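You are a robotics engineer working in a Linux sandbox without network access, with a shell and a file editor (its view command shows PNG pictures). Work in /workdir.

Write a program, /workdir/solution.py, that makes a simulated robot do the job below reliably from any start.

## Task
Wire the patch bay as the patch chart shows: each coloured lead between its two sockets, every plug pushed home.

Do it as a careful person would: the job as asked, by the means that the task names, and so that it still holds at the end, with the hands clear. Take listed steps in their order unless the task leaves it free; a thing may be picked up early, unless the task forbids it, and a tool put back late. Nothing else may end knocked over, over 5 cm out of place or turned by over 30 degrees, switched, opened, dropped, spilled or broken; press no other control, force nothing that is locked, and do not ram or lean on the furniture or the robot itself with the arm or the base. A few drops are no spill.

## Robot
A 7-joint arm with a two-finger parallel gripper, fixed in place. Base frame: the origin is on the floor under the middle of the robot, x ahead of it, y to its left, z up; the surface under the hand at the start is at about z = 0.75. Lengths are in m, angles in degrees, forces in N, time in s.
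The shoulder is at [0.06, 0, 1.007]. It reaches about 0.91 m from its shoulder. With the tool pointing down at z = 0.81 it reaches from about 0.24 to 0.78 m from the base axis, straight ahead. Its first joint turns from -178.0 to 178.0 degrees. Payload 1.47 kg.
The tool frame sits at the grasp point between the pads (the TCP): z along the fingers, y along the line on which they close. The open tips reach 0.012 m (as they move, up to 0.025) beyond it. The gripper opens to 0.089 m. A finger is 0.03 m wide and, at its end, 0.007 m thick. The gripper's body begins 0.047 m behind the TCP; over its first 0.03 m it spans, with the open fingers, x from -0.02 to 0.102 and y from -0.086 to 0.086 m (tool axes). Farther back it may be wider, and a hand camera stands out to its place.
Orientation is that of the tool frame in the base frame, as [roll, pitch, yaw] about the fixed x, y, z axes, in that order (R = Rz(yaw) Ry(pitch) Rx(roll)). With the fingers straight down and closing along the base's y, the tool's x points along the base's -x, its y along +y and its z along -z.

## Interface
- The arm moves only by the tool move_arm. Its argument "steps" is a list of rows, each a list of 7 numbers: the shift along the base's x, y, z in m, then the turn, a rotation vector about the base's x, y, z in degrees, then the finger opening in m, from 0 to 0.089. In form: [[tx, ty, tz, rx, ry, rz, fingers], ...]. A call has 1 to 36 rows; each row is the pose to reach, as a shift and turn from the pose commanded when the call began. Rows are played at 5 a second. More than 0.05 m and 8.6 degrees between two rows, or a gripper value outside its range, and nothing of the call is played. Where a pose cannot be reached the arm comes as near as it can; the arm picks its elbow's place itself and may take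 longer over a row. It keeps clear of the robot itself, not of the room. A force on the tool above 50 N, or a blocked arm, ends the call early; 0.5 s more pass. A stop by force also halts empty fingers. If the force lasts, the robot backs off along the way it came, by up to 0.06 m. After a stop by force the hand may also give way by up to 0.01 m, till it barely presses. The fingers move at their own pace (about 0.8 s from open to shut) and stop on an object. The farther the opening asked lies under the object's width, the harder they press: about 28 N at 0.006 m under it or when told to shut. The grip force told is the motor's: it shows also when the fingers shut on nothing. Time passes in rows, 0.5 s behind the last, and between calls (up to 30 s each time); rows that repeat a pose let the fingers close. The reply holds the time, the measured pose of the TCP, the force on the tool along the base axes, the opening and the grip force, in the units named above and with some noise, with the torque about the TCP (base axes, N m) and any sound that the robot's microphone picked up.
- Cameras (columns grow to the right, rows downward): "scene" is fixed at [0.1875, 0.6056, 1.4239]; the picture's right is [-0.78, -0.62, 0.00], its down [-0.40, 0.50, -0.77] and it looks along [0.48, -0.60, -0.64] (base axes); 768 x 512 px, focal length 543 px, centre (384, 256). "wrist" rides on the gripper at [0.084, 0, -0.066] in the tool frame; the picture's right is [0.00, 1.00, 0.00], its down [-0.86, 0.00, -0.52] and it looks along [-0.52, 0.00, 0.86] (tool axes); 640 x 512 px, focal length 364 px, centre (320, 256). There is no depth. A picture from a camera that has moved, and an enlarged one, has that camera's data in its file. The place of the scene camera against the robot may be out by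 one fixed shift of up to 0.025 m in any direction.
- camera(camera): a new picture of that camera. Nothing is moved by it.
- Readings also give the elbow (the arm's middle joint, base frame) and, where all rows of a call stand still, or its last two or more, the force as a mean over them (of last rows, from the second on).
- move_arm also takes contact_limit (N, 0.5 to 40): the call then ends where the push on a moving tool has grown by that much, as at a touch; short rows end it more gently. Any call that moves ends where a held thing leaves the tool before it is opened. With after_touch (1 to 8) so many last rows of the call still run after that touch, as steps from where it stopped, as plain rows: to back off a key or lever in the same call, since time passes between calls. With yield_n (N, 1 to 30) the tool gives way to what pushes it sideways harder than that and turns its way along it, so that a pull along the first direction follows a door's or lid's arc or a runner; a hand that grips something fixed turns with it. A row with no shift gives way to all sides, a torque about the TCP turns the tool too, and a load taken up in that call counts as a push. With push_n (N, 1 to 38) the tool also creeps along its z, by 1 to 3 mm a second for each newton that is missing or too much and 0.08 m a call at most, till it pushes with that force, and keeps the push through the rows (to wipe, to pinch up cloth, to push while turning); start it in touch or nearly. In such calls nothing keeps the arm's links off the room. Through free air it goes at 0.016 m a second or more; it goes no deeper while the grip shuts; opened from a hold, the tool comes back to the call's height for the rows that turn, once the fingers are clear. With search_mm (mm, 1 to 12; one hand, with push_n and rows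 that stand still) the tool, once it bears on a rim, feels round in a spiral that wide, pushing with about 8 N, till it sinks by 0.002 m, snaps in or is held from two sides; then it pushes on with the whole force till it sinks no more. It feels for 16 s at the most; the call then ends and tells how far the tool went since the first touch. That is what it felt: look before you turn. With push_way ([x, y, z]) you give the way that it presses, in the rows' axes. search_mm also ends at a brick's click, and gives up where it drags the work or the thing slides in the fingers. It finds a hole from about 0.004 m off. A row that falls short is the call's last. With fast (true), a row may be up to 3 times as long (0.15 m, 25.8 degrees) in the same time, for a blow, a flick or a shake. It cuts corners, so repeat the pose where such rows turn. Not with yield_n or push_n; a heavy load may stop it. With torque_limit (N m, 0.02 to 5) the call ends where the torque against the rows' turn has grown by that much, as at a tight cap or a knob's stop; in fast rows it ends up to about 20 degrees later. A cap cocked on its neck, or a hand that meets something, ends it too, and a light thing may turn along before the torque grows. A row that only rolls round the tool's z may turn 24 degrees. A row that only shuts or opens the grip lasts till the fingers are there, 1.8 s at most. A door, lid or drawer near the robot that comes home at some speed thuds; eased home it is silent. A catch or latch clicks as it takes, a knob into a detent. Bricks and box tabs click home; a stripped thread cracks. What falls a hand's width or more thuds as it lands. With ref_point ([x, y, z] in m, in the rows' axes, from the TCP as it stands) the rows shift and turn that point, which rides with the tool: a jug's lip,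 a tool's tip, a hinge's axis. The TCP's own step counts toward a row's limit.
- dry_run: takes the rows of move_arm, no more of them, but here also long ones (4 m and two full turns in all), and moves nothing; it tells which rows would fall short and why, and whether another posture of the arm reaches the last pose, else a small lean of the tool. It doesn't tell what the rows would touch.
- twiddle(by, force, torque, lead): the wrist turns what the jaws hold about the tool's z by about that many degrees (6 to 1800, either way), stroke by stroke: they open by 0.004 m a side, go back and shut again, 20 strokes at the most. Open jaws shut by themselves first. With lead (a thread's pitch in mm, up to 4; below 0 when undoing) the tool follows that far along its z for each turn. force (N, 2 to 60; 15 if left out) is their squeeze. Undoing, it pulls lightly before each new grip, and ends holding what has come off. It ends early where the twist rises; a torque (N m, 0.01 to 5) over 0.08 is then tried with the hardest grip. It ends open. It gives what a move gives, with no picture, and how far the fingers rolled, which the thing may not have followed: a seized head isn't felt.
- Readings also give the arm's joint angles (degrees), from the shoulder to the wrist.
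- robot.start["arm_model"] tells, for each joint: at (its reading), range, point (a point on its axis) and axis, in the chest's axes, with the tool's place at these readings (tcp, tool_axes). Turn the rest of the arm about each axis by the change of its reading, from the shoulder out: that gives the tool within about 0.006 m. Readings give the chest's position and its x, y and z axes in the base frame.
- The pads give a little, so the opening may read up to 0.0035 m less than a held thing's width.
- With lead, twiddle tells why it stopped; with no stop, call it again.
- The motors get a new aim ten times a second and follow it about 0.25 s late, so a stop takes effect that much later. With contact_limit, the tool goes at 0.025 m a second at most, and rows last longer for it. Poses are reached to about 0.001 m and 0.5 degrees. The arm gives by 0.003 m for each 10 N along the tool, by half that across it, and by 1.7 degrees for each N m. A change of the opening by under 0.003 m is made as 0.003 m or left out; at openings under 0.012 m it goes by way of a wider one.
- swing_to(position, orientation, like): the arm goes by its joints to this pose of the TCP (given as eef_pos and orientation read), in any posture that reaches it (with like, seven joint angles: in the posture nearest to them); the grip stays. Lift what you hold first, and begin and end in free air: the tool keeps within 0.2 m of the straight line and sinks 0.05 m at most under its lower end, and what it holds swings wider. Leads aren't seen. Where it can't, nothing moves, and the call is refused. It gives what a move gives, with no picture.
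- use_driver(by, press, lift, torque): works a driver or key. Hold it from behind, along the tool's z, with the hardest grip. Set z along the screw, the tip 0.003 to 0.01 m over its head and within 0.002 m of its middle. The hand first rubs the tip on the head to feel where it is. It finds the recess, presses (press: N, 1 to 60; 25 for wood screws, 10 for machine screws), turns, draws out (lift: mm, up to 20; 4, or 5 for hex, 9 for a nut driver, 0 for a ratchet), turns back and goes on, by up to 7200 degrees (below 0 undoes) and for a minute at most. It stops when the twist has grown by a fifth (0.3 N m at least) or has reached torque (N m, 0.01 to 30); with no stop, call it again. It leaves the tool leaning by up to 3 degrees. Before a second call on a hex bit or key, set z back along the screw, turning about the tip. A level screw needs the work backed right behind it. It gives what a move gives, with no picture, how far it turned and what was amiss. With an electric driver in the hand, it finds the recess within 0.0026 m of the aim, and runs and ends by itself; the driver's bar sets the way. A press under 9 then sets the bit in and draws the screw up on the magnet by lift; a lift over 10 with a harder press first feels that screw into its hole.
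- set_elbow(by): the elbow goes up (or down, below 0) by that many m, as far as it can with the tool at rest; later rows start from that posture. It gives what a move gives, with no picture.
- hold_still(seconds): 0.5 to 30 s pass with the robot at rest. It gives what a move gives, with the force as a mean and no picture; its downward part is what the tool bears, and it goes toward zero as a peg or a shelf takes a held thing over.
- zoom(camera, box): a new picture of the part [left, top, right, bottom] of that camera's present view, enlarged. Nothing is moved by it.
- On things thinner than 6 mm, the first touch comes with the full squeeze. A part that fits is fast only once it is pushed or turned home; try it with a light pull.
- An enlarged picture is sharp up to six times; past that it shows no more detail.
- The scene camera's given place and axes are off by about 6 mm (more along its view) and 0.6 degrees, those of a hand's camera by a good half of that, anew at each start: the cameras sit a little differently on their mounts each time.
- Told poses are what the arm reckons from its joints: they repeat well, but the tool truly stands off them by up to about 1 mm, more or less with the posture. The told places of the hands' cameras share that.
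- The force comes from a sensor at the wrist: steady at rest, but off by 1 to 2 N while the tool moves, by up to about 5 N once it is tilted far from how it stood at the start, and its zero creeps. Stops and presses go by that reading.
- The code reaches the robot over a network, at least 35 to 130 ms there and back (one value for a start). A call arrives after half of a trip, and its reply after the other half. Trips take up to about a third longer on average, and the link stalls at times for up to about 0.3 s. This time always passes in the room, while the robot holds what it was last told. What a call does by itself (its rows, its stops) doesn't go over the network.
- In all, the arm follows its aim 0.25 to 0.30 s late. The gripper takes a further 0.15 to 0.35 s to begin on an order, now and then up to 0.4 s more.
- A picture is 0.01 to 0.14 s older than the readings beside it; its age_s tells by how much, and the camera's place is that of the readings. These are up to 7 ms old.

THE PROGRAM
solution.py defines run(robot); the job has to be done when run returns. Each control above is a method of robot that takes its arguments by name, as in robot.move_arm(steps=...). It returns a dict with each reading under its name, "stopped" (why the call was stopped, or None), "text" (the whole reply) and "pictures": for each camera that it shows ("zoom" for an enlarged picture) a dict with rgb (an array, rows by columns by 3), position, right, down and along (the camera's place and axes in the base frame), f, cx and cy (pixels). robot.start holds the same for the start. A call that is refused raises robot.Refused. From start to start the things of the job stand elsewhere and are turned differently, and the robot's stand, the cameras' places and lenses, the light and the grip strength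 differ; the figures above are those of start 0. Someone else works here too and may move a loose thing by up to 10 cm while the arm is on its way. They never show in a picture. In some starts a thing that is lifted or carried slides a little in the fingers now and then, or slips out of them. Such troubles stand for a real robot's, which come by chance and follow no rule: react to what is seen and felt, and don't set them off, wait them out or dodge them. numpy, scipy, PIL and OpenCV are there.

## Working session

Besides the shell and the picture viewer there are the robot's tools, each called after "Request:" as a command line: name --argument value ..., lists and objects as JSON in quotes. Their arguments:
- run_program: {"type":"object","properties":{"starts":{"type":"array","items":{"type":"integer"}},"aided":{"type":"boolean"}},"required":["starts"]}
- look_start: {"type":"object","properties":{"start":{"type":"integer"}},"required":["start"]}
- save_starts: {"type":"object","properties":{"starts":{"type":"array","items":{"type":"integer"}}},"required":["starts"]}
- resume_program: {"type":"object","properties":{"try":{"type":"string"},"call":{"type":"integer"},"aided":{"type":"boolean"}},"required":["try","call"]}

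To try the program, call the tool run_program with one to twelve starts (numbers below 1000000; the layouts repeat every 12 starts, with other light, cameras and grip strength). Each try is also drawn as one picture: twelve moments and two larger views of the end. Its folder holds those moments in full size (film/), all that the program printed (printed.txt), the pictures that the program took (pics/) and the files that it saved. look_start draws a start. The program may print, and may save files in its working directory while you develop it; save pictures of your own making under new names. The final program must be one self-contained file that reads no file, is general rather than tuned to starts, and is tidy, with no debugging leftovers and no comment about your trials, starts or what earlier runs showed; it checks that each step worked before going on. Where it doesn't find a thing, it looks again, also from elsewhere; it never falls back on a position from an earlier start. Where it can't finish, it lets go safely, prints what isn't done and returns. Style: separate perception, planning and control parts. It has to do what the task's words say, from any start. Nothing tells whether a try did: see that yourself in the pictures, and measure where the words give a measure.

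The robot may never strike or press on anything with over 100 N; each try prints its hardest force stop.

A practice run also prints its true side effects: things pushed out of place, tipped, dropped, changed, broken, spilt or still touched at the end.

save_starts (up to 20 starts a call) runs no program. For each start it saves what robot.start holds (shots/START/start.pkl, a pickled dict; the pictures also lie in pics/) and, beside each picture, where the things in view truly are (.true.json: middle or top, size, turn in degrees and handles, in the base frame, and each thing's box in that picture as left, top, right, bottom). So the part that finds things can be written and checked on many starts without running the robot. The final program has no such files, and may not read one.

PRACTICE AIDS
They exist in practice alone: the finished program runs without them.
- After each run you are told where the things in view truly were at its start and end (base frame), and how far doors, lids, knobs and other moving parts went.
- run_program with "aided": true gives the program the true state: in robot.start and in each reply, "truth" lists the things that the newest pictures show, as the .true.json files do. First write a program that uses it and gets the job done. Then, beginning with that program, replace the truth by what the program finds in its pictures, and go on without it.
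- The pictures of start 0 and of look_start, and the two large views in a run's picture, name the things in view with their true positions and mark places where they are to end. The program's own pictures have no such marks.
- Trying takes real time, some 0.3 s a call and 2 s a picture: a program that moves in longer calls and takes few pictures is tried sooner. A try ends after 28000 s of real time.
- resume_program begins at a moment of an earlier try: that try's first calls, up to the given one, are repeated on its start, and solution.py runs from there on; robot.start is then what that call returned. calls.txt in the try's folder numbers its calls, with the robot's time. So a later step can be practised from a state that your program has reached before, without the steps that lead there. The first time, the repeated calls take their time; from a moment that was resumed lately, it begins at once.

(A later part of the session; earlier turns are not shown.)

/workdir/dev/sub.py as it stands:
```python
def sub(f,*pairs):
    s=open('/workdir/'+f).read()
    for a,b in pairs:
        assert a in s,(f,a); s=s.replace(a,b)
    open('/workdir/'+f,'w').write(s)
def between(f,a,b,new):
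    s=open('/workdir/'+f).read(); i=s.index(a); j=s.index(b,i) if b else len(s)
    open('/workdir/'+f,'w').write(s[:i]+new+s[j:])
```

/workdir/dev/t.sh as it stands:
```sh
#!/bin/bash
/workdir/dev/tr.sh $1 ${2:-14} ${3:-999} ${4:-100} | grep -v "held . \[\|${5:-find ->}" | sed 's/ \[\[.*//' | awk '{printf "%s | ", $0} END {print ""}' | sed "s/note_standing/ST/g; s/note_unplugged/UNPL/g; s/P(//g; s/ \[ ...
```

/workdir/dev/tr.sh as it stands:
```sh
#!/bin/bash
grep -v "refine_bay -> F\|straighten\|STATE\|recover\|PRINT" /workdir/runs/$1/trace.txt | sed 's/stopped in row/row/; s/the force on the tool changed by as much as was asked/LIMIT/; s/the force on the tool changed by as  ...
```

```bash
cd /workdir && cat src/e_room.py; cat src/a_geometry.py
```

```text
# ---------------------------------------------------------------------------
# Planning: room for the hand
# ---------------------------------------------------------------------------

SHOULDER = np.array([0.06, 0.0, 1.007])
CAMERA, CAMERA_TILT = np.array([0.084, 0.0, -0.066]), 31.2
WIDE_OPEN, SPREAD, ROUND_PLUG, JUST_OPEN, LOOSE, ROUND_CORD = 0.089, 0.075, 0.026, 0.021, 0.019, 0.009
BAY_HALF = np.array([0.075, 0.159])
CORD_LENGTH = 0.33
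HOME = Pose(np.array([0.44, 0.0, 1.08]), 0.0, 20.0)


@cache
def hand_points(opening):
    """Points all over the hand. Each part runs between two rectangles (x from, x to, y from, y to, z), in mm."""
    h = 500 * opening
    parts = [(5, (-16, 16, h, h + 7, 25), (-16, 16, h, h + 7, -17)),
             (6, (-9, 9, h + 13, h + 13, 14), (-9, 9, h + 13, h + 13, -17)),
             (9, (-15, 15, h, h + 18, -18), (-14, 14, h, min(h + 53, 86), -46)),
             (16, (-22, 22, 0, 52, -47), (-38, 38, 0, 50, -155)),
             (25, (-40, 40, 0, 53, -170), (-40, 40, 0, 40, -190)),
             (40, (-55, 55, 0, 55, -220), (-65, 65, 0, 65, -290)),
             (12, (-56, -32, 0, 20, -83), (-56, -32, 0, 20, -122)),
             (9, (95, 102, 0, 13, -68), (77, 108, 0, 13, -82)),
             (9, (77, 108, 0, 13, -82), (90, 115, 0, 13, -100)),
             (9, (80, 88, 0, 6, -90), (32, 40, 0, 6, -130))]
    points = []
    for spacing, first, last in parts:
        def spaced(low, high):
            return np.linspace(low, high, int(np.ceil(np.max(np.abs(np.subtract(high, low))) / spacing)) + 1)

        for x0, x1, y0, y1, z in spaced(first, last):
            points += itertools.product(spaced(x0, x1), spaced(y0, y1), [z])
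    return np.vstack([points, np.multiply(points, [1, -1, 1])]) / 1000


def box_distance(local, low, high):
    beyond = np.maximum(np.subtract(low, local), np.subtract(local, high))
    return norm(np.maximum(beyond, 0)) + np.minimum(beyond.max(-1), 0)


def overreach(pose):
    """By how much the pose lies outside the arm's comfortable range."""
    offset = pose.to_local(SHOULDER) + [0, 0, 0.247]
    wrist = np.hypot(np.hypot(*offset[:2]) - 0.076, offset[2])
    return max(wrist - 0.635, 0.19 - wrist, 0.0)


def within_reach(pose):
    """The pose, drawn in towards the robot if need be."""
    poses = [pose.shifted(-back * heading(azimuth(pose.position))) for back in np.arange(0, 0.15, 0.01)]
    return cheapest([(overreach(option), option) for option in poses])


@dataclass
class Room:
    """What is known about the table: the bay, the chart, each lead's loose plugs, the lead in each socket,
    and how high those plugs stand that are in a socket but not home."""
    bay: Bay = None
    chart: Frame = None
    loose: dict = field(default_factory=dict)
    filled: dict = field(default_factory=dict)
    standing: dict = field(default_factory=dict)

    @property
    def home(self):
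        return set(self.filled) - set(self.standing)

    @property
    def free(self):
        return [socket for socket in range(len(SOCKETS)) if socket not in self.filled]

    def empty(self, patch):
        return [socket for socket in patch.sockets if socket not in self.filled]

    def other_plugs(self, patch):
        return [plug for other, plugs in self.loose.items() if other is not patch for plug in plugs]

    def note_moved(self, patch, old, new):
        self.loose[patch] = [plug for plug in self.loose[patch] + [new] if plug is not old and plug is not None]

    def note_standing(self, socket, patch, height):
        self.filled[socket], self.standing[socket] = patch, height

    def note_unplugged(self, socket):
        self.filled.pop(socket, None)
        self.standing.pop(socket, None)

    def floor(self, point):
        """The height of what a thing at this point lies on."""
        local = self.bay.to_local(point)
        return self.bay.origin[2] if np.all(np.abs(local[:2]) < BAY_HALF + 0.015) and local[2] > 0 else TABLE_Z

    def distances(self, points, top=0.0):
        """From each point to the chart or to the bay, taken as reaching up to `top` over its face."""
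        boxes = [(self.bay, [*-BAY_HALF, -0.2], [*BAY_HALF, top]), (self.chart, [-0.008, -0.225, 0], [0.2, 0.225, 0.315])]
        return np.min([np.ones(len(points))] + [box_distance(frame.to_local(points), *box) for frame, *box in boxes if frame], 0)

    def among_cords(self, pose):
        return any(norm(pose.position - self.bay.sockets[socket]) < 0.24 for socket in self.filled)

    def cords(self, apart_from):
        """Points about where the cords of inserted plugs rise and arch."""
        points, share = [], np.linspace(0, 1, 25)[:, None]
        for patch in dict.fromkeys(self.filled.values()):
            plugs = [Plug(self.bay.sockets[socket], -UP) for socket in patch.sockets if socket in self.filled] + self.loose[patch]
            start, end = plugs[0].tail, plugs[:2][-1].tail
            rise = 0.44 * np.sqrt(max(CORD_LENGTH ** 2 - 1.2 * norm(end - start) ** 2, 0))
            if all(norm(plug.middle - apart_from) > 0.013 for plug in plugs):
                points += list(start + (end - start) * np.sin(share * np.pi / 2) ** 2 + rise * np.sin(share * np.pi) * UP)
        return points

    def judge(self, apart_from=SHOULDER):
        """A judge of poses in the room as it is now, leaving out the plug at the given point.

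        The stiff stub of cord over an inserted plug counts as part of the plug."""
        plugs = [(plug, 0.042) for plugs in self.loose.values() for plug in plugs]
        plugs += [(Plug(self.bay.sockets[socket], -UP), 0.078) for socket in self.filled]
        points = [point for plug, length in plugs if norm(plug.middle - apart_from) > 0.013 for point in plug.at(np.arange(-length, 0.027, 0.006))]
        on_bay = self.bay and 0 < apart_from[2] - self.bay.origin[2] < 0.015
        return Judge(self, points, self.cords(apart_from), -0.005 if on_bay else 0.0)


class Judge:
    """Rates poses of the hand: 0 is free, about 1 grazes something, more collides."""

    def __init__(self, room, plug_points, cord_points, bay_top):
        self.room, self.bay_top = room, bay_top
        self.plugs, self.cords = (cKDTree(np.reshape(points, (-1, 3))) for points in (plug_points, cord_points))

    def cost(self, pose, opening=ROUND_PLUG, margin=0.01, held=None):
        local = hand_points(opening)
        points = pose.to_base(local if held is None else np.vstack([local, held.at(np.linspace(-0.03, 0.034, 9))]))
        plug_gap = self.plugs.query(points, distance_upper_bound=0.05)[0].min() - BARREL_RADIUS
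        cord_gap = self.cords.query(points, distance_upper_bound=0.05)[0].min()
        gaps = np.array([self.room.distances(points, self.bay_top).min(), plug_gap])
        sunk = max(TABLE_Z - 0.001 - points[:, 2].min(), 0)
        return (np.maximum(1 - gaps / margin, 0) ** 2).sum() + 0.4 * ramp(cord_gap, 0.03, 0) + 300 * (sunk + overreach(pose))

    def way_cost(self, poses, **options):
        return max(self.cost(pose, **options) for pose in densify(poses, 0.025, 12))

    def route(self, start, goal, **options):
        """Waypoints through free air from one pose to another."""
        def inward(pose):
            return pose.shifted([min(0.42 - pose.position[0], 0), 0, 0])

        ways = [[goal], [start.raised_to(goal.position[2]), goal.raised_to(start.position[2]), goal]]
        for z in (0.88, 0.96, 1.03, 1.1):
            first, last = start.raised_to(z), goal.raised_to(z)
            ways += [[first, last, goal], [inward(first), inward(last), goal], [first, inward(first), inward(last), last, goal]]
        unavoidable = max(self.cost(pose, margin=0.025, **options) for pose in (start, goal))
        costs = []
        for way in ways:
            costs.append(self.way_cost([start, *way], margin=0.025, **options))
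            if costs[-1] <= unavoidable + 0.1:
                return way
        return ways[int(np.argmin(costs))]


"""Wires a patch bay as its chart shows."""
import itertools
from collections import Counter
from contextlib import suppress
from dataclasses import dataclass, field
from functools import cache, cached_property

import cv2
import numpy as np
from scipy import ndimage
from scipy.optimize import least_squares
from scipy.spatial import cKDTree
from scipy.spatial.transform import Rotation

# ---------------------------------------------------------------------------
# Geometry
# ---------------------------------------------------------------------------

UP = np.array([0.0, 0.0, 1.0])
TABLE_Z = 0.75


def unit(v):
    v = np.asarray(v, float)
    return v / (np.linalg.norm(v, axis=-1, keepdims=True) + 1e-12)


def norm(v):
    return np.linalg.norm(v, axis=-1)


def turn(axis, degrees):
    return Rotation.from_rotvec(np.asarray(axis, float) * degrees, degrees=True).as_matrix()


def heading(degrees):
    return np.array([np.cos(np.radians(degrees)), np.sin(np.radians(degrees)), 0.0])


def azimuth(v):
    return float(np.degrees(np.arctan2(v[1], v[0])))


def wrap(degrees):
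    return (degrees + 180.0) % 360.0 - 180.0


def angle_between(a, b):
    return float(np.degrees(np.arccos(np.clip(unit(a) @ unit(b), -1, 1))))


def cheapest(options, limit=np.inf):
    """The choice of the (cost, choice) pair that costs least; None if all cost more than the limit."""
    cost, choice = min(options, key=lambda option: option[0], default=(np.inf, None))
    return choice if cost <= limit else None


@dataclass
class Frame:
    origin: np.ndarray
    axes: np.ndarray

    @property
    def yaw(self):
        return azimuth(self.axes[:, 0])

    def to_base(self, local):
        return self.origin + np.asarray(local) @ self.axes.T

    def to_local(self, points):
        return (points - self.origin) @ self.axes


class Picture:
    """A picture with its pinhole camera; `mount` corrects the camera's told place and axes."""

    def __init__(self, data, mount=None):
        self.rgb = np.ascontiguousarray(data["rgb"], np.uint8)
        self.f = data["f"]
        self.centre = np.array([data["cx"], data["cy"]]) - 0.5
        self.told_origin = np.array(data["position"], float)
        axes = np.column_stack([data["right"], data["down"], data["along"]])
        self.told_axes = Rotation.from_matrix(axes).as_matrix()
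        self.remount(np.zeros(6) if mount is None else mount)

    def remount(self, mount):
        self.origin = self.told_origin + self.told_axes @ mount[:3]
        self.axes = self.told_axes @ Rotation.from_rotvec(mount[3:]).as_matrix()

    def depth(self, points):
        return (points - self.origin) @ self.axes[:, 2]

    def project(self, points):
        local = (points - self.origin) @ self.axes
        return self.centre + self.f * local[..., :2] / np.maximum(local[..., 2:], 1e-4)

    def rays(self, pixels):
        flat = (np.asarray(pixels, float) - self.centre) / self.f
        return flat @ self.axes[:, :2].T + self.axes[:, 2]

    def on_level(self, pixels, z):
        rays = self.rays(pixels)
        return self.origin + rays * ((z - self.origin[2]) / np.minimum(rays[..., 2:], -1e-3))

    def contains(self, pixels, margin=0):
        size = np.array(self.rgb.shape[1::-1]) - 1
        return np.all((pixels >= margin) & (pixels <= size - margin), axis=-1)

    def sample(self, points, image=None):
        """Values of the picture (or of a map laid over it) where the points appear."""
        return sample(self.rgb if image is None else image, self.project(points))


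def sample(image, pixels):
    """Bilinear look-up of an image at an array of pixel positions."""
    flat = np.clip(pixels, -1e4, 1e4).astype(np.float32).reshape(-1, 2)
    count = len(flat)
    grid = np.pad(flat, ((0, -count % 256), (0, 0))).reshape(-1, 256, 2)
    values = cv2.remap(image, grid, None, cv2.INTER_LINEAR, borderMode=cv2.BORDER_REPLICATE)
    return values.reshape((-1,) + image.shape[2:])[:count].reshape(pixels.shape[:-1] + image.shape[2:])


@dataclass
class Pose:
    """A pose of the tool. Yaw is the azimuth of its camera side, counted on through full turns;
    at zero pitch the fingers point down, and with more pitch they point towards the camera side."""
    position: np.ndarray
    yaw: float
    pitch: float = 0.0
    roll: float = 0.0

    @property
    def angles(self):
        return np.array([self.yaw, self.pitch, self.roll], float)

    @cached_property
    def axes(self):
        return Rotation.from_euler("ZYX", [self.yaw, -self.pitch, self.roll + 180], degrees=True).as_matrix()

    @staticmethod
    def placing(local, point, *angles):
        """The pose with these angles that brings a point of the tool frame to a point of the room."""
        return Pose(point - Pose(point, *angles).axes @ local, *angles)

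    @staticmethod
    def read(reading, near_yaw):
        roll, pitch, yaw = reading["orientation"]
        return Pose(np.array(reading["eef_pos"]), near_yaw + wrap(yaw - near_yaw), -pitch, wrap(roll - 180))

    def to_base(self, local):
        return self.position + np.asarray(local) @ self.axes.T

    def to_local(self, points):
        return (points - self.position) @ self.axes

    def shifted(self, shift):
        return Pose(self.position + shift, *self.angles)

    def backed(self, distance):
        return self.shifted(-distance * self.axes[:, 2])

    def raised_to(self, z):
        return self.shifted(max(z - self.position[2], 0) * UP)

    def towards(self, other, share):
        angles = self.angles + share * (other.angles - self.angles)
        return Pose(self.position + share * (other.position - self.position), *angles)


def densify(poses, step, degrees=8.0):
    """The way through the poses, without the first, in steps of limited length and turn."""
    way = []
    for start, end in zip(poses, poses[1:]):
        change = np.abs(end.angles - start.angles)
        spin = np.hypot(change[0] + change[2], change[1])
        count = int(max(norm(end.position - start.position) / step, spin / degrees)) + 1
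        way += [start.towards(end, (k + 1) / count) for k in range(count)]
    return way
```

```bash
cd /workdir && cat dev/ed.py dev/b.sh dev/x1.py dev/st.py; ls runs | tail -15; head -c 1500 runs/050_start141/moves.txt
```

```text
exec(open('/workdir/dev/sub.py').read())
import re
def fn(f,name,new):
    p='/workdir/src/'+f+'.py'; s=open(p).read()
    m=re.search(r'^( *)def '+name+r'\(.*?\n(?=\n*(?:\Z|(?!\1 |\n)))',s,re.S|re.M); assert m,name
    a,b=m.span()
    if not new:
        while b<len(s) and s[b]=='\n': b+=1
    open(p,'w').write(s[:a]+new.lstrip('\n')+s[b:])
def rep(f,a,b,n=1):
    p='/workdir/src/'+f+'.py'; s=open(p).read(); assert s.count(a)==n,(a,s.count(a)); open(p,'w').write(s.replace(a,b))
#!/bin/bash
cd /workdir; if [ "$1" = final ]; then cat src/*.py > solution.py; else cat src/*.py dev/trace.py $1 dev/log.py > solution.py; fi; python3 -m py_compile solution.py
MOST_TIME=4000; MOST_SETBACKS=18
_drawn = []; _do = Hand.draw_out
def _draw(h, e): _drawn.append(1); return _do(h, e)
Hand.draw_out = _draw
_ins = Scout.inspect; _once = []
def _inspect(scout):
    r = _ins(scout)
    if not _once and len(scout.room.home) == 12 and not _drawn:
        _once.append(1)
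        for s in (5, 10) if scout.room.bay.origin[0] < 0.6 else (12, 3): scout.room.note_standing(s, scout.room.filled[s], 0.005)
    return r
Scout.inspect = _inspect
import sys,base64
# usage: st.py 020_48:123 ... > extra.py
print('STATES =',[base64.b64encode(open('/workdir/runs/%s/state%s.pkl'%tuple(a.replace('_','_start').split(':')),'rb').read()).decode() for a in sys.argv[1:]])
048_start130
048_start131
049_start108
050_start133
050_start135
050_start138
050_start141
050_start147
050_start153
050_start159
050_start165
050_start171
050_start177
050_start183
050_start189
5.2 -1 move_arm {'steps': 23} [0.4399, 0.0007, 1.0801] [180.0, -20.2, 0.1] [0.1, -0.1, 0.0] 0.0888 [-12.3, -36.2, 9.5, 136.6, 8.1, 59.1, -6.7] 
-- straighten H([0.44 0.   1.08] 0 20)
6.3 -1 swing_to {'position': [0.44, 0.0, 1.08], 'like': [0.0, -10.0, 0.0, 115.0, 0.0, 80.0, 0.0], 'orientation': [-180.0, -20.0, 0.0]} [0.4398, 0.0001, 1.0805] [-179.9, -20.1, -0.1] [-0.1, -0.1, -0.4] 0.0888 [-0.1, -35.5, 0.1, 136.6, 0.1, 58.8, 0.0] 
-- find_bay
7.7 -1 move_arm {'steps': 4} [0.4996, -0.0005, 1.1198] [179.8, -35.1, 0.1] [-0.1, -0.2, -0.5] 0.0888 [-0.3, -33.0, 0.2, 136.3, 0.0, 41.7, -0.1] ['mean force: [0.64, -0.34, 0.18]']
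None 0 camera {'camera': 'wrist'} None None None None None ['taken']
--    refine_bay -> F([ 0.6112 -0.1684  0.8062] 0.4)
10.9 0 move_arm {'steps': 7} [0.4986, -0.1688, 1.0205] [179.7, -49.7, 0.4] [-0.1, -0.2, -0.6] 0.0888 [17.0, -31.6, -40.8, 153.6, 9.6, 5.4, -37.3] ['mean force: [0.18, -0.76, -0.75]']
None 1 camera {'camera': 'wrist'} None None None None None ['taken']
13.8 1 move_arm {'steps': 11} [0.5844, -0.0935, 0.9712] [179.8, -45.1, -69.9] [-0.9, 0.0, 0.2] 0.0888 [-97.6, -48.1, 89.4, 123.7, 10.2, 37.7, 63.1] ['mean force: [-0.82, -0.1, -0.34]']
None 2 camera {'camera': 'wrist'} None None None None None ['taken']
15.9 2 move_arm {'steps': 7} [0.6218, -0.1964, 0.9871] [179.8, -9.9, -69.8] [-0.7, 0.4, -0.1] 0.0888 [-148.3, -33.3, 116.6, 89.9, 24.3, 67.9, 36.2] ['mean force: [0.08, 0.18, 0.12]']
None 3 camera {'camera': 'wrist'} None None None None None ['ta
```

```bash
cd /workdir && diff -r src old/src10 && echo same; dev/t.sh 050_start141 14 999 100 | sed -n 1,10p; grep -n "" runs/050_start141/moves.txt | sed -n 420,470p | cut -c1-260
```

```text
same
#15 move_lead red [0.445 0.056 0.759] az148 dr-2 | #18 draw_out [0.544 -0.005 0.756] | #18 pull_up | #19 find_bay | #22 move_lead yellow [0.433 -0.384 0.758] az168 dr-1 | #27 move_lead blue [0.461 -0.289 0.756] az-157 dr-0 | #30 draw_out [0.536 -0.257 0.755] | #30 pull_up | #31 find_bay | #33 insert_first blue [0.399 -0.229 0.756] az119 dr-0 | #39 ST 6 blue 0.011 | #40 HEIGHT 6 -0.1 | #42 insert_second blue [0.442 -0.190 0.756] az-166 dr0 | #47 insert_second blue [0.418 -0.224 0.756] az139 dr0 | #51 REGRIP 3 [-2.2 0.1 0.6] 4.5 s41 | #54 ST 13 blue 0.011 | #55 HEIGHT 13 -0.0 | #57 move_lead white [0.518 0.164 0.767] az168 dr-17 | #62 insert_first white [0.460 -0.159 0.758] az90 dr-1 | #68 ST 5 white 0.011 | #69 HEIGHT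 5 0.3 | #71 insert_second white [0.433 -0.174 0.764] az135 dr-12 | #75 REGRIP 3 [-3.8 0.1 -1.4] 5.3 s32 | #78 ST 12 white 0.011 | #79 HEIGHT 12 -0.1 | #81 move_lead purple [0.48 -0.552 0.757] az-174 dr0 | #86 insert_first purple [0.465 -0.127 0.756] az89 dr-1 | #92 ST 4 purple 0.011 | #93 HEIGHT 4 0.0 | #95 insert_second purple [0.433 -0.134 0.757] az133 dr-1 | #99 REGRIP 3 [-4.7 0. -5.2] 8.2 s29 | #102 ST 15 purple 0.011 | #102 SETBACK a pose is out of reach [insert_second, insert, _press, press_home, push_down, | #103 SETBACK row 2: LIMIT [press_again, approach, go_home, travel, move] | #104 SETBACK a pose is out of reach [press_again, approach, travel, move, play] | #105 SETBACK a pose is out of reach [press_again, _press, press_home, grasp_standing, move_ | #106 SETBACK a pose is out of reach [press_again, approach, travel, move, play] | #107 UNPL 15 | #107 SETBACK the plug has fallen out of the socket [press_again, _press, press_home, grasp_st | #108 find_bay | #117 move_lead red [0.338 0.217 0.758] az138 dr1 | #128 inspect | #128 find_bay | #133 sh None | #133 UNPL 0 | #133 sh None | #133 UNPL 8 | #133 sh None | #133 UNPL 1 | #133 sh None | #133 UNPL 10 | #133 sh None | #133 UNPL 3 | #133 sh None | #133 UNPL 9 | #133 sh 0.000 | #133 sh 0.000 | #133 ST 15 purple 0.000 | #133 sh 0.000 | #133 sh 0.000 | #133 sh 0.000 | #133 sh 0.000 | #133 inspect -> True | #135 HEIGHT 15 1.2 | #137 move_lead green [0.590 0.257 0.756] az-157 dr0 | #142 insert_first green [0.472 0.022 0.756] az86 dr0 | #148 ST 3 green 0.011 | #149 HEIGHT 3 -0.4 | #151 insert_second green [0.467 0.001 0.756] az123 dr0 | #155 REGRIP 3 [-3.5 0. -3.5] 8.1 s28 | #158 ST 9 green 0.011 | #159 HEIGHT 9 -0.0 | #161 move_lead yellow [0.335 0.344 0.757] az-173 dr2 | #166 insert_first yellow [0.451 0.138 0.757] az102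 dr5 | #172 ST 1 yellow 0.010 | #173 HEIGHT 1 -0.3 | #175 insert_second yellow [0.423 0.067 0.758] az145 dr5 | #179 REGRIP 3 [-3.6 0. -3.4] 7.1 s30 | #182 ST 10 yellow 0.011 | #183 HEIGHT 10 0.4 | #185 move_lead red [0.425 -0.487 0.757] az140 dr-0 | #190 insert_first red [0.464 0.158 0.758] az56 dr4 | #196 ST 0 red 0.010 | #197 HEIGHT 0 -0.1 | #199 insert_second red [0.473 0.164 0.758] az141 dr13 | #203 REGRIP 3 [5.1 -1.7 10.2] 9.2 s36 k-9 | #204 REGRIP 3 [6.2 -1.8 9.6] 9.2 s38 k-9 | #205 REGRIP 3 [-2.1 0. -1.7] 0.9 s40 | #208 ST 8 red 0.011 | #209 HEIGHT 8 -0.1 | #210 inspect | #210 find_bay | #215 sh 0.000 | #215 sh 0.000 | #215 sh 0.000 | #215 sh 0.000 | #215 sh 0.000 | #215 sh 0.000 | #215 sh 0.000 | #215 sh 0.000 | #215 sh 0.000 | #215 sh 0.000 | #215 sh 0.000 | #215 sh 0.000 | #215 inspect -> False | #215 END 12 home 6 setbacks 2710.9 | 
420:None 75 zoom {'camera': 'wrist', 'box': [220, 180, 420, 510]} None None None None None ['1.55 times; it has an f, cx and cy of its own']
421:-- REGRIP 3 [-3.8  0.1 -1.4] 5.3 s32
422:957.1 75 move_arm {'steps': 5, 'contact_limit': 7} [0.4489, -0.17, 0.8414] [179.9, -36.2, 100.6] [0.2, -0.3, 0.4] 0.0137 [-53.7, 22.3, 19.2, 113.2, 18.6, 73.2, -144.5] 
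423:960.0 75 move_arm {'steps': 3, 'contact_limit': 7} [0.4673, -0.1294, 0.8747] [-180.0, -19.2, 94.6] [-0.1, -0.2, 0.5] 0.0137 [-46.9, 6.5, 22.0, 125.5, 16.6, 59.3, -129.4] 
424:963.7 75 move_arm {'steps': 4, 'contact_limit': 7} [0.532, -0.1191, 0.8908] [179.8, 1.3, 92.9] [-0.6, -0.4, 0.7] 0.0137 [-37.5, 8.7, 24.6, 120.6, -6.2, 51.1, -102.3] 
425:966.5 75 move_arm {'steps': 3, 'contact_limit': 7} [0.571, -0.1373, 0.8886] [179.8, 18.0, 92.7] [-1.1, -0.3, 0.8] 0.0137 [-28.7, 14.9, 21.0, 114.5, -29.7, 51.7, -82.5] 
426:968.6 75 move_arm {'steps': 3, 'contact_limit': 7} [0.5727, -0.1668, 0.8774] [179.9, 31.7, 93.1] [-1.2, -0.3, 0.5] 0.0137 [-23.4, 17.2, 16.8, 115.4, -47.7, 52.5, -69.2] 
427:None 76 camera {'camera': 'wrist'} None None None None None ['taken']
428:--    refine_bay -> F([ 0.6059 -0.1662  0.8047] 2.8)
429:None 77 zoom {'camera': 'wrist', 'box': [220, 180, 420, 510]} None None None None None ['1.55 times; it has an f, cx and cy of its own']
430:--    held 3 [ 0.6 -0.1 -1.3] 0.2 s32
431:971.2 77 move_arm {'steps': 7, 'contact_limit': 8} [0.5722, -0.1685, 0.8661] [179.9, 31.6, 93.1] [-1.2, -0.5, 0.5] 0.0137 [-23.3, 18.3, 16.3, 115.7, -48.8, 51.4, -68.0] ['mean force: [-1.07, -0.39, 0.71]']
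432:974.8 77 move_arm {'steps': 3, 'push_n': 11.71, 'push_way': [0, 0, -1], 'search_mm': 4} [0.5737, -0.168, 0.8437] [-180.0, 32.7, 92.6] [-0.8, -0.7, 1.2] 0.0137 [-21.9, 21.2, 15.1, 115.5, -51.9, 50.6, -64.0] ['mean force: [-1.53, -0.43, 4.69]', 'the tool wen
433:None 78 zoom {'camera': 'wrist', 'box': [220, 180, 420, 510]} None None None None None ['1.55 times; it has an f, cx and cy of its own']
434:--    held 2 [ 1.2 -0.  -0.7] 0.2 s32
435:-- note_standing 12 white 0.0110
436:976.5 78 move_arm {'steps': 3} [0.5737, -0.168, 0.8437] [180.0, 32.7, 92.7] [-0.9, -0.3, 0.9] 0.0204 [-21.9, 21.3, 15.1, 115.5, -52.0, 50.6, -64.0] ['mean force: [-1.04, -0.41, 1.01]']
437:978.8 78 move_arm {'steps': 8, 'contact_limit': 7} [0.5738, -0.1861, 0.851] [-180.0, 34.9, 92.6] [-1.1, -0.4, 0.9] 0.0204 [-22.0, 21.1, 13.9, 115.1, -54.0, 51.0, -64.0] 
438:980.0 78 move_arm {'steps': 3} [0.5738, -0.1858, 0.8508] [180.0, 34.9, 92.7] [-1.0, -0.3, 1.0] 0.0204 [-22.0, 21.1, 13.9, 115.1, -54.1, 51.0, -64.0] ['mean force: [-1.18, -0.47, 0.77]']
439:981.8 78 move_arm {'steps': 3} [0.5746, -0.1854, 0.8507] [-179.8, 35.2, 92.8] [-0.8, -0.4, 0.7] 0.0137 [-21.8, 21.3, 13.9, 114.9, -54.3, 51.3, -63.8] ['mean force: [-0.6, -0.47, 0.83]']
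440:985.2 78 move_arm {'steps': 14, 'push_n': 23.77, 'push_way': [0, 0, -1], 'yield_n': 1} [0.5746, -0.1856, 0.8395] [-179.6, 35.2, 92.9] [-1.7, -0.8, 23.7] 0.0137 [-21.3, 22.8, 13.4, 114.6, -55.2, 50.8, -62.7] ['mean force: [-3.29, -0.25, 18.3]', 'heard: snap
441:987.4 78 move_arm {'steps': 8, 'push_n': 1.77, 'push_way': [0, 0, -1], 'yield_n': 1} [0.5743, -0.1857, 0.8395] [180.0, 35.1, 92.7] [1.9, -0.5, 2.1] 0.0137 [-21.4, 22.4, 13.2, 115.1, -55.3, 50.2, -62.4] ['mean force: [2.41, -1.23, 5.04]']
442:None 79 zoom {'camera': 'wrist', 'box': [220, 180, 420, 510]} None None None None None ['1.55 times; it has an f, cx and cy of its own']
443:--    held 2 [ 0.4  0.7 -0.4] 0.2 s35
444:-- HEIGHT 12 -0.1
445:989.0 79 move_arm {'steps': 3} [0.5737, -0.1859, 0.8389] [180.0, 35.1, 92.7] [-1.2, -0.8, 0.9] 0.0216 [-21.4, 22.4, 13.2, 115.2, -55.4, 50.1, -62.4] ['mean force: [-0.69, -0.46, 1.35]']
446:991.0 79 move_arm {'steps': 4, 'contact_limit': 7} [0.5727, -0.1657, 0.8672] [180.0, 35.1, 92.7] [-1.1, -0.5, 0.7] 0.0216 [-20.2, 18.8, 14.8, 115.5, -52.1, 53.5, -64.1] 
447:998.2 79 move_arm {'steps': 17, 'contact_limit': 7} [0.568, -0.0708, 1.0021] [180.0, 35.1, 92.7] [-1.4, -0.4, 0.8] 0.0216 [-13.4, 7.9, 21.1, 107.3, -39.7, 73.5, -70.6] 
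448:None 80 zoom {'camera': 'scene', 'box': [227, 117, 673, 414]} None None None None None ['1.72 times; it has an f, cx and cy of its own']
449:999.1 80 move_arm {'steps': 1} [0.5681, -0.071, 1.0023] [180.0, 35.1, 92.7] [-1.1, -0.3, 0.9] 0.0216 [-13.4, 7.9, 21.1, 107.2, -39.7, 73.6, -70.6] ['mean force: [-1.11, -0.41, 0.83]']
450:-- STATE 363
451:1003.3 80 move_arm {'steps': 4, 'contact_limit': 8} [0.5402, -0.1542, 1.0097] [-179.8, 22.7, 63.9] [-0.9, -0.5, 1.1] 0.0216 [-21.0, 10.4, 14.3, 98.5, -24.2, 80.4, -64.7] 
452:1009.2 80 move_arm {'steps': 6, 'contact_limit': 8} [0.4973, -0.2789, 1.0219] [-179.7, 3.3, 20.2] [-0.4, 0.0, 0.8] 0.0216 [-34.3, 9.8, 3.1, 95.4, -3.0, 77.1, -50.7] 
453:1012.0 80 move_arm {'steps': 11} [0.4337, -0.4656, 1.0388] [-179.5, -24.9, -44.9] [-0.6, -0.3, 0.6] 0.0216 [-43.2, 5.4, -9.5, 107.6, 6.8, 42.6, -11.7] ['mean force: [-0.74, -0.71, 0.89]']
454:1014.2 80 move_arm {'steps': 3} [0.4337, -0.4655, 1.0388] [-179.5, -24.9, -44.8] [-0.5, -0.4, 0.8] 0.0888 [-43.2, 5.4, -9.4, 107.7, 6.8, 42.6, -11.7] ['mean force: [-0.63, -0.38, 0.71]']
455:None 81 camera {'camera': 'wrist'} None None None None None ['taken']
456:--    refine_bay -> F([ 0.6047 -0.1656  0.8048] 2.8)
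457:--    find -> [P([ 0.4746 -0.5071  0.7568] az-173 dr0 [1.08]) P([ 0.48   -0.5522  0.7576] az-174 dr0 [1.08])]
458:-- move_lead purple P([ 0.48   -0.5522  0.7576] az-174 dr0 [1.08])
459:1019.8 81 move_arm {'steps': 3} [0.4337, -0.4655, 1.0388] [-179.5, -24.9, -44.8] [-0.5, -0.4, 0.5] 0.026 [-43.2, 5.4, -9.5, 107.6, 6.8, 42.6, -11.7] ['mean force: [-0.6, -0.32, 0.61]']
460:1022.8 81 move_arm {'steps': 9} [0.4689, -0.523, 0.8792] [-179.5, -10.0, 6.5] [-0.2, -0.1, 0.5] 0.026 [-54.7, 39.6, 0.1, 76.5, 10.4, 59.8, -66.2] ['mean force: [-0.24, -0.3, 0.58]']
461:None 82 camera {'camera': 'wrist'} None None None None None ['taken']
462:1024.3 82 move_arm {'steps': 4} [0.4756, -0.5832, 0.8796] [-179.5, -10.0, 6.5] [-0.3, -0.1, 0.6] 0.026 [-57.3, 55.7, -0.1, 48.8, 9.8, 71.7, -66.7] ['mean force: [-0.22, -0.47, 0.89]']
463:None 83 camera {'camera': 'wrist'} None None None None None ['taken']
464:1029.8 83 move_arm {'steps': 4} [0.4853, -0.5517, 0.8112] [-179.6, -10.0, 7.0] [-0.2, -0.1, 0.9] 0.026 [-55.1, 52.2, 0.3, 66.3, 10.4, 57.5, -67.2] ['mean force: [-0.24, -0.17, 0.37]']
465:None 84 camera {'camera': 'wrist'} None None None None None ['taken']
466:1033.7 84 move_arm {'steps': 15, 'contact_limit': 5} [0.4915, -0.5516, 0.7773] [-179.7, -10.1, 7.0] [-0.2, -0.1, 1.6] 0.026 [-54.7, 56.0, 0.5, 65.4, 10.5, 54.6, -67.3] 
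467:1035.2 84 move_arm {'steps': 3} [0.4914, -0.5521, 0.7772] [-179.8, -10.0, 7.0] [-0.5, -1.7, 2.9] 0.014 [-54.7, 55.9, 0.5, 65.4, 10.4, 54.4, -67.2] ['mean force: [-0.4, -0.93, 2.47]']
468:1054.1 84 move_arm {'steps': 23, 'contact_limit': 5} [0.3925, -0.4459, 1.1997] [-179.6, -10.0, 7.0] [0.1, 0.1, 0.3] 0.014 [-56.9, 22.3, -1.3, 49.8, 10.0, 103.8, -62.3] 
469:1076.2 84 move_arm {'steps': 36, 'contact_limit': 6} [0.4295, -0.0106, 1.2072] [-179.5, -10.0, -72.1] [-0.6, 0.0, 0.5] 0.014 [-51.2, -25.8, 38.2, 96.4, 7.6, 98.3, 58.4] 
470:1097.7 84 move_arm {'steps': 36, 'contact_limit': 6} [0.3688, -0.1243, 0.819] [-179.6, -10.0, -72.0] [-0.3, -0.4, 0.8] 0.014 [-54.0, -16.8, 38.6, 161.4, 5.3, 25.9, 51.2] 
```

```bash
cd /workdir && n=$(grep -n "note_standing 15" runs/050_start141/moves.txt | head -1 | cut -d: -f1); sed -n "$((n-18)),$((n+50))p" runs/050_start141/moves.txt | cut -c1-250 | sed -e "s/move_arm//; s/'steps': //; s/'contact_limit'/cl/; s/None None None None None//; s/\['mean force[^]]*\]'//"; grep -n "STATE" runs/050_start141/moves.txt | sed -n 5,14p
```

```text
1247.3 98  {3, cl: 7} [0.4284, -0.1757, 0.779] [179.9, -53.6, 105.8] [0.4, 0.4, 0.7] 0.0188 [-61.2, 43.2, 23.9, 100.6, 13.7, 84.2, -149.3] 
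1248.1 98  {1, cl: 5} [0.4289, -0.1755, 0.7777] [179.9, -53.6, 105.8] [-0.1, -0.7, 1.5] 0.0188 [-61.1, 43.4, 23.9, 100.5, 13.6, 84.0, -149.3] 
1249.9 98  {3} [0.429, -0.1752, 0.7778] [179.9, -53.6, 105.9] [0.5, 0.6, 0.5] 0.0137 [-61.0, 43.4, 23.9, 100.4, 13.6, 84.1, -149.3] ]
None 99 zoom {'camera': 'wrist', 'box': [220, 180, 420, 510]}  ['1.55 times; it has an f, cx and cy of its own']
-- REGRIP 3 [-4.7  0.  -5.2] 8.2 s29
1253.9 99  {5, cl: 7} [0.4368, -0.2061, 0.831] [-179.8, -42.3, 125.6] [-0.1, 0.5, 0.9] 0.0137 [-56.5, 37.6, 25.9, 94.3, 0.6, 90.6, -155.8] 
1256.6 99  {4, cl: 7} [0.4467, -0.2469, 0.8612] [-180.0, -27.9, 152.5] [-0.4, 0.4, 0.4] 0.0137 [-55.4, 30.2, 28.9, 96.9, -13.6, 85.1, -174.2] 
1259.4 99  {4, cl: 7} [0.4693, -0.2792, 0.8862] [-179.9, -10.4, 172.6] [-0.6, 0.1, 0.5] 0.0137 [-92.9, 44.0, 76.4, 104.9, -45.1, 80.3, -174.8] 
1261.9 99  {3, cl: 7} [0.515, -0.2844, 0.8921] [180.0, 8.6, 172.7] [-0.3, 0.1, 0.8] 0.0137 [-101.8, 45.5, 81.4, 113.3, -50.9, 59.4, -172.3] 
1264.7 99  {4, cl: 7} [0.5606, -0.291, 0.8744] [-179.7, 28.3, 172.8] [-0.6, -0.3, 0.4] 0.0137 [-103.3, 49.2, 75.5, 119.9, -66.1, 33.1, -164.1] 
None 100 camera {'camera': 'wrist'}  ['taken']
--    refine_bay -> F([ 0.6057 -0.166   0.8049] 2.9)
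None 101 zoom {'camera': 'wrist', 'box': [220, 180, 420, 510]}  ['1.55 times; it has an f, cx and cy of its own']
--    held 3 [ 0.4 -0.  -1.3] 0.4 s29
1267.4 101  {7, cl: 8} [0.5614, -0.2905, 0.8624] [179.8, 28.5, 172.6] [-0.2, -0.2, 0.4] 0.0137 [-102.2, 49.9, 73.5, 119.9, -67.6, 31.5, -163.2] ]
1271.3 101  {3, 'push_n': 11.34, 'push_way': [0, 0, -1], 'search_mm': 4} [0.5608, -0.2914, 0.8406] [-179.6, 30.0, 173.0] [0.6, -1.0, 1.6] 0.0137 [-100.3, 50.4, 69.0, 120.5, -72.5, 26.8, -160.2] , 'th
None 102 zoom {'camera': 'wrist', 'box': [220, 180, 420, 510]}  ['1.55 times; it has an f, cx and cy of its own']
--    held 2 [ 0.2  0.  -0.3] 0.1 s29
-- note_standing 15 purple 0.0118
1273.0 102  {3} [0.5608, -0.2914, 0.8406] [-179.6, 30.0, 173.0] [-0.2, -0.1, 0.7] 0.0204 [-100.3, 50.4, 69.0, 120.5, -72.5, 26.9, -160.3] ]
1275.4 102  {9, cl: 7} [0.5761, -0.2942, 0.8495] [-179.9, 34.0, -174.7] [-0.3, -0.4, 0.4] 0.0204 [-106.6, 83.8, 87.3, 115.7, -88.2, 51.0, -175.5] ['out of reach, approached as far as the arm can: row 9 (row 9: joint 7 at
1276.6 102  {3} [0.5763, -0.2938, 0.8495] [-179.9, 34.0, -174.6] [-0.4, -0.3, 0.5] 0.0204 [-106.5, 83.7, 87.3, 115.7, -88.2, 50.9, -175.4] ]
1278.2 102  {3} [0.5763, -0.2942, 0.8495] [-179.8, 34.0, -174.6] [-0.2, -1.1, 0.8] 0.014 [-106.5, 83.7, 87.3, 115.7, -88.3, 50.9, -175.4] ]
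1281.7 102  {14, 'push_n': 23.5, 'push_way': [0, 0, -1], 'yield_n': 1} [0.5761, -0.2944, 0.838] [-179.8, 34.5, -174.4] [-0.7, 0.1, 23.7] 0.014 [-106.5, 84.1, 85.5, 115.7, -89.2, 49.0, -175.7] , 'hea
1282.5 102  {8, 'push_n': 1.5, 'push_way': [0, 0, -1], 'yield_n': 1} [0.5761, -0.2945, 0.8379] [-179.8, 34.5, -174.4] [-0.2, 0.0, 23.2] 0.014 [-106.7, 86.1, 86.5, 115.7, -90.6, 50.8, -175.7] ['out of reach, approached as far as the a
-- SETBACK a pose is out of reach ['insert_second', 'insert', '_press', 'press_home', 'push_down', 'play']
None 103 zoom {'camera': 'scene', 'box': [227, 117, 673, 414]}  ['1.72 times; it has an f, cx and cy of its own']
-- PRINT Setback: a pose is out of reach.
-- recover
1284.6 103  {3} [0.5761, -0.2945, 0.838] [-179.8, 34.5, -174.4] [-0.4, -0.1, 0.9] 0.0204 [-106.8, 85.7, 86.3, 115.8, -90.3, 50.4, -175.6] ]
1285.9 103  {4, cl: 7} [0.576, -0.2945, 0.838] [-179.8, 34.5, -174.4] [-0.4, -0.2, 0.7] 0.0204 [-106.8, 85.7, 86.3, 115.8, -90.3, 50.4, -175.6] ['out of reach, approached as far as the arm can: row 1 (row 1: joint 7 at i
1286.7 103  {12, cl: 7} [0.576, -0.2945, 0.838] [-179.8, 34.5, -174.4] [-0.3, 0.1, 0.6] 0.0204 [-106.8, 85.7, 86.3, 115.8, -90.3, 50.4, -175.6] ['out of reach, approached as far as the arm can: row 1 (row 1: joint 7 at i
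1287.5 103  {30, cl: 6} [0.576, -0.2945, 0.838] [-179.8, 34.5, -174.4] [-0.3, -0.1, 0.8] 0.0204 [-106.8, 85.7, 86.3, 115.8, -90.3, 50.4, -175.6] ['out of reach, approached as far as the arm can: row 1 (row 1: joint 7 at 
1288.5 103  {5, cl: 8} [0.576, -0.2945, 0.838] [-179.8, 34.5, -174.4] [-0.4, -0.1, 0.5] 0.0204 [-106.8, 85.7, 86.3, 115.8, -90.3, 50.4, -175.6] ['out of reach, approached as far as the arm can: row 1 (row 1: joint 7 at i
1289.4 103  {5, cl: 8} [0.5761, -0.2945, 0.838] [-179.8, 34.5, -174.4] [-0.5, -0.1, 0.5] 0.0204 [-106.8, 85.7, 86.3, 115.8, -90.3, 50.4, -175.6] ['out of reach, approached as far as the arm can: row 1 (row 1: joint 7 at 
-- straighten H([0.44 0.   1.08] 0 20)
1291.1 103 swing_to {'position': [0.44, 0.0, 1.08], 'like': [0.0, -10.0, 0.0, 115.0, 0.0, 80.0, 0.0], 'orientation': [-180.0, -20.0, 0.0]} [0.5958, -0.1963, 0.8355] [179.7, 21.5, 173.6] [-1.1, 10.1, 3.4] 0.0213 [-91.0, 60.5, 78.8, 117.5, -79.0, 48.7,
-- straighten H([0.44 0.   1.08] 0 20)
1292.6 103 swing_to {'position': [0.44, 0.0, 1.08], 'like': [0.0, -10.0, 0.0, 115.0, 0.0, 80.0, 0.0], 'orientation': [-180.0, -20.0, 0.0]} [0.5903, -0.1852, 0.8337] [-178.2, 15.5, 161.4] [-3.0, -0.5, 4.2] 0.0252 [-83.2, 49.8, 73.2, 115.8, -70.1, 50.6
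1293.6 103  {1} [0.5901, -0.1863, 0.8337] [-178.2, 15.5, 161.3] [-2.1, -1.7, 3.9] 0.0221 [-83.3, 49.7, 73.2, 115.8, -70.1, 50.6, -135.8] , 'stops so far: 2, the hardest at 74 N']
-- STATE 477
1295.2 103  {13, cl: 8} [0.5819, -0.1834, 0.8385] [-177.9, 14.7, 154.5] [-1.7, -1.7, 0.4] 0.0216 [-83.0, 46.8, 73.3, 116.7, -68.1, 51.8, -128.9] ['stops so far: 2, the hardest at 74 N', "stopped in row 2: the force on th
-- SETBACK stopped in row 2: the force on the tool changed by as much as was asked ['press_again', 'approach', 'go_home', 'travel', 'move']
None 104 zoom {'camera': 'scene', 'box': [227, 117, 673, 414]}  ['1.72 times; it has an f, cx and cy of its own']
-- PRINT Setback: stopped in row 2: the force on the tool changed by as much as was asked.
-- recover
1297.3 104  {4, cl: 7} [0.5752, -0.1774, 0.8731] [-178.0, 14.8, 154.5] [-0.3, 0.3, 0.9] 0.0213 [-87.1, 43.6, 79.0, 117.9, -63.5, 53.9, -131.0] ['stops so far: 2, the hardest at 74 N']
1301.3 104  {9, cl: 7} [0.5571, -0.1654, 0.9551] [-177.9, 14.8, 154.5] [-0.6, -0.2, 0.9] 0.0213 [-97.5, 39.6, 94.4, 117.7, -54.5, 62.0, -135.3] ['stops so far: 2, the hardest at 74 N']
1315.1 104  {18, cl: 6} [0.4407, 0.0001, 1.0806] [-177.9, 14.8, 154.6] [-0.4, -0.1, 0.8] 0.0213 [-113.3, 43.7, 138.5, 126.1, -41.1, 83.9, -119.2] ['stops so far: 2, the hardest at 74 N']
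1320.0 104  {21} [0.4404, 0.0011, 1.0812] [-179.8, -20.2, -0.2] [-0.7, 0.1, 1.0] 0.0213 [-143.0, 40.9, 153.0, 135.4, -24.2, 63.4, 20.5] ['stops so far: 2, the hardest at 74 N']
-- straighten H([0.44 0.   1.08] 0 20)
1324.7 104 swing_to {'position': [0.44, 0.0, 1.08], 'like': [0.0, -10.0, 0.0, 115.0, 0.0, 80.0, 0.0], 'orientation': [-180.0, -20.0, 0.0]} [0.4398, 0.0001, 1.0803] [-179.8, -19.9, 0.0] [-0.4, 0.1, 0.8] 0.0213 [-0.1, -35.3, 0.0, 136.4, 0.2, 59.0, -0.2
1325.6 104  {1} [0.4397, -0.0002, 1.0799] [-179.9, -19.8, 0.0] [-0.2, 0.0, 0.9] 0.0213 [-0.1, -35.3, 0.0, 136.4, 0.2, 59.0, -0.2] , 'stops so far: 2, the hardest at 74 N']
-- STATE 485
1326.4 104  {1} [0.4396, -0.0002, 1.0799] [179.8, -20.2, 0.1] [-0.4, -0.2, 1.0] 0.0213 [-0.2, -35.6, 0.3, 136.8, 0.0, 58.6, -0.1] ['stops so far: 2, the hardest at 74 N']
1328.5 104  {3} [0.4921, -0.0875, 1.0332] [179.9, -6.8, 0.6] [-0.5, 0.1, 0.8] 0.0213 [-2.8, -12.7, -8.5, 121.0, -0.6, 65.0, -11.5] ['stops so far: 2, the hardest at 74 N']
1335.0 104  {4, cl: 8} [0.5616, -0.2046, 0.9714] [179.8, 11.4, 1.8] [-0.6, 0.0, 1.3] 0.0213 [-9.6, 23.2, -13.5, 84.9, 0.4, 82.8, -24.4] ['stops so far: 2, the hardest at 74 N']
1340.2 104  {3, cl: 8} [0.6053, -0.2767, 0.9315] [179.8, 22.5, 2.5] [-0.7, 0.3, 1.3] 0.0213 [-19.4, 62.5, -13.4, 26.2, 0.5, 111.6, -30.2] ['out of reach, approached as far as the arm can: row 3 (row 3: the arm is stretch
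-- SETBACK a pose is out of reach ['press_again', 'approach', 'travel', 'move', 'play']
None 105 zoom {'camera': 'scene', 'box': [227, 117, 673, 414]}  ['1.72 times; it has an f, cx and cy of its own']
-- PRINT Setback: a pose is out of reach.
-- recover
1341.1 105  {4, cl: 7} [0.6046, -0.2765, 0.9338] [179.8, 22.6, 2.5] [-0.7, 0.1, 1.4] 0.0213 [-19.7, 63.9, -13.7, 23.2, 0.9, 113.3, -30.2] ['out of reach, approached as far as the arm can: row 1 (row 1: the arm is stretch
1346.9 105  {13, cl: 7} [0.5502, -0.2308, 1.0425] [179.8, 22.6, 2.5] [-0.6, 0.5, 1.2] 0.0213 [-12.4, 36.6, -15.4, 53.2, -2.0, 111.0, -29.4] ['stops so far: 2, the hardest at 74 N']
1358.8 105  {16, cl: 6} [0.44, 0.0004, 1.0801] [179.8, 22.6, 2.5] [-0.7, 0.3, 1.1] 0.0213 [6.4, 0.6, -5.8, 96.0, -0.9, 106.0, -2.0] ['stops so far: 2, the hardest at 74 N']
1360.7 105  {6} [0.44, 0.0001, 1.0802] [179.7, -20.1, 0.3] [-0.4, 0.0, 0.9] 0.0213 [5.2, -35.6, -3.9, 136.6, -3.5, 58.8, 2.7] ['stops so far: 2, the hardest at 74 N']
1361.5 105  {1} [0.44, 0.0001, 1.0803] [179.8, -20.1, 0.2] [-0.4, 0.1, 0.6] 0.0213 [5.2, -35.6, -3.9, 136.6, -3.5, 58.8, 2.7] , 'stops so far: 2, the hardest at 74 N']
-- STATE 495
1362.3 105  {1} [0.44, 0.0001, 1.0802] [179.8, -20.1, 0.3] [-0.4, 0.3, 0.9] 0.0213 [5.2, -35.6, -3.9, 136.6, -3.5, 58.8, 2.7] , 'stops so far: 2, the hardest at 74 N']
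228:-- STATE 184
258:-- STATE 210
318:-- STATE 257
343:-- STATE 278
391:-- STATE 315
450:-- STATE 363
478:-- STATE 387
526:-- STATE 424
593:-- STATE 477
606:-- STATE 485
```

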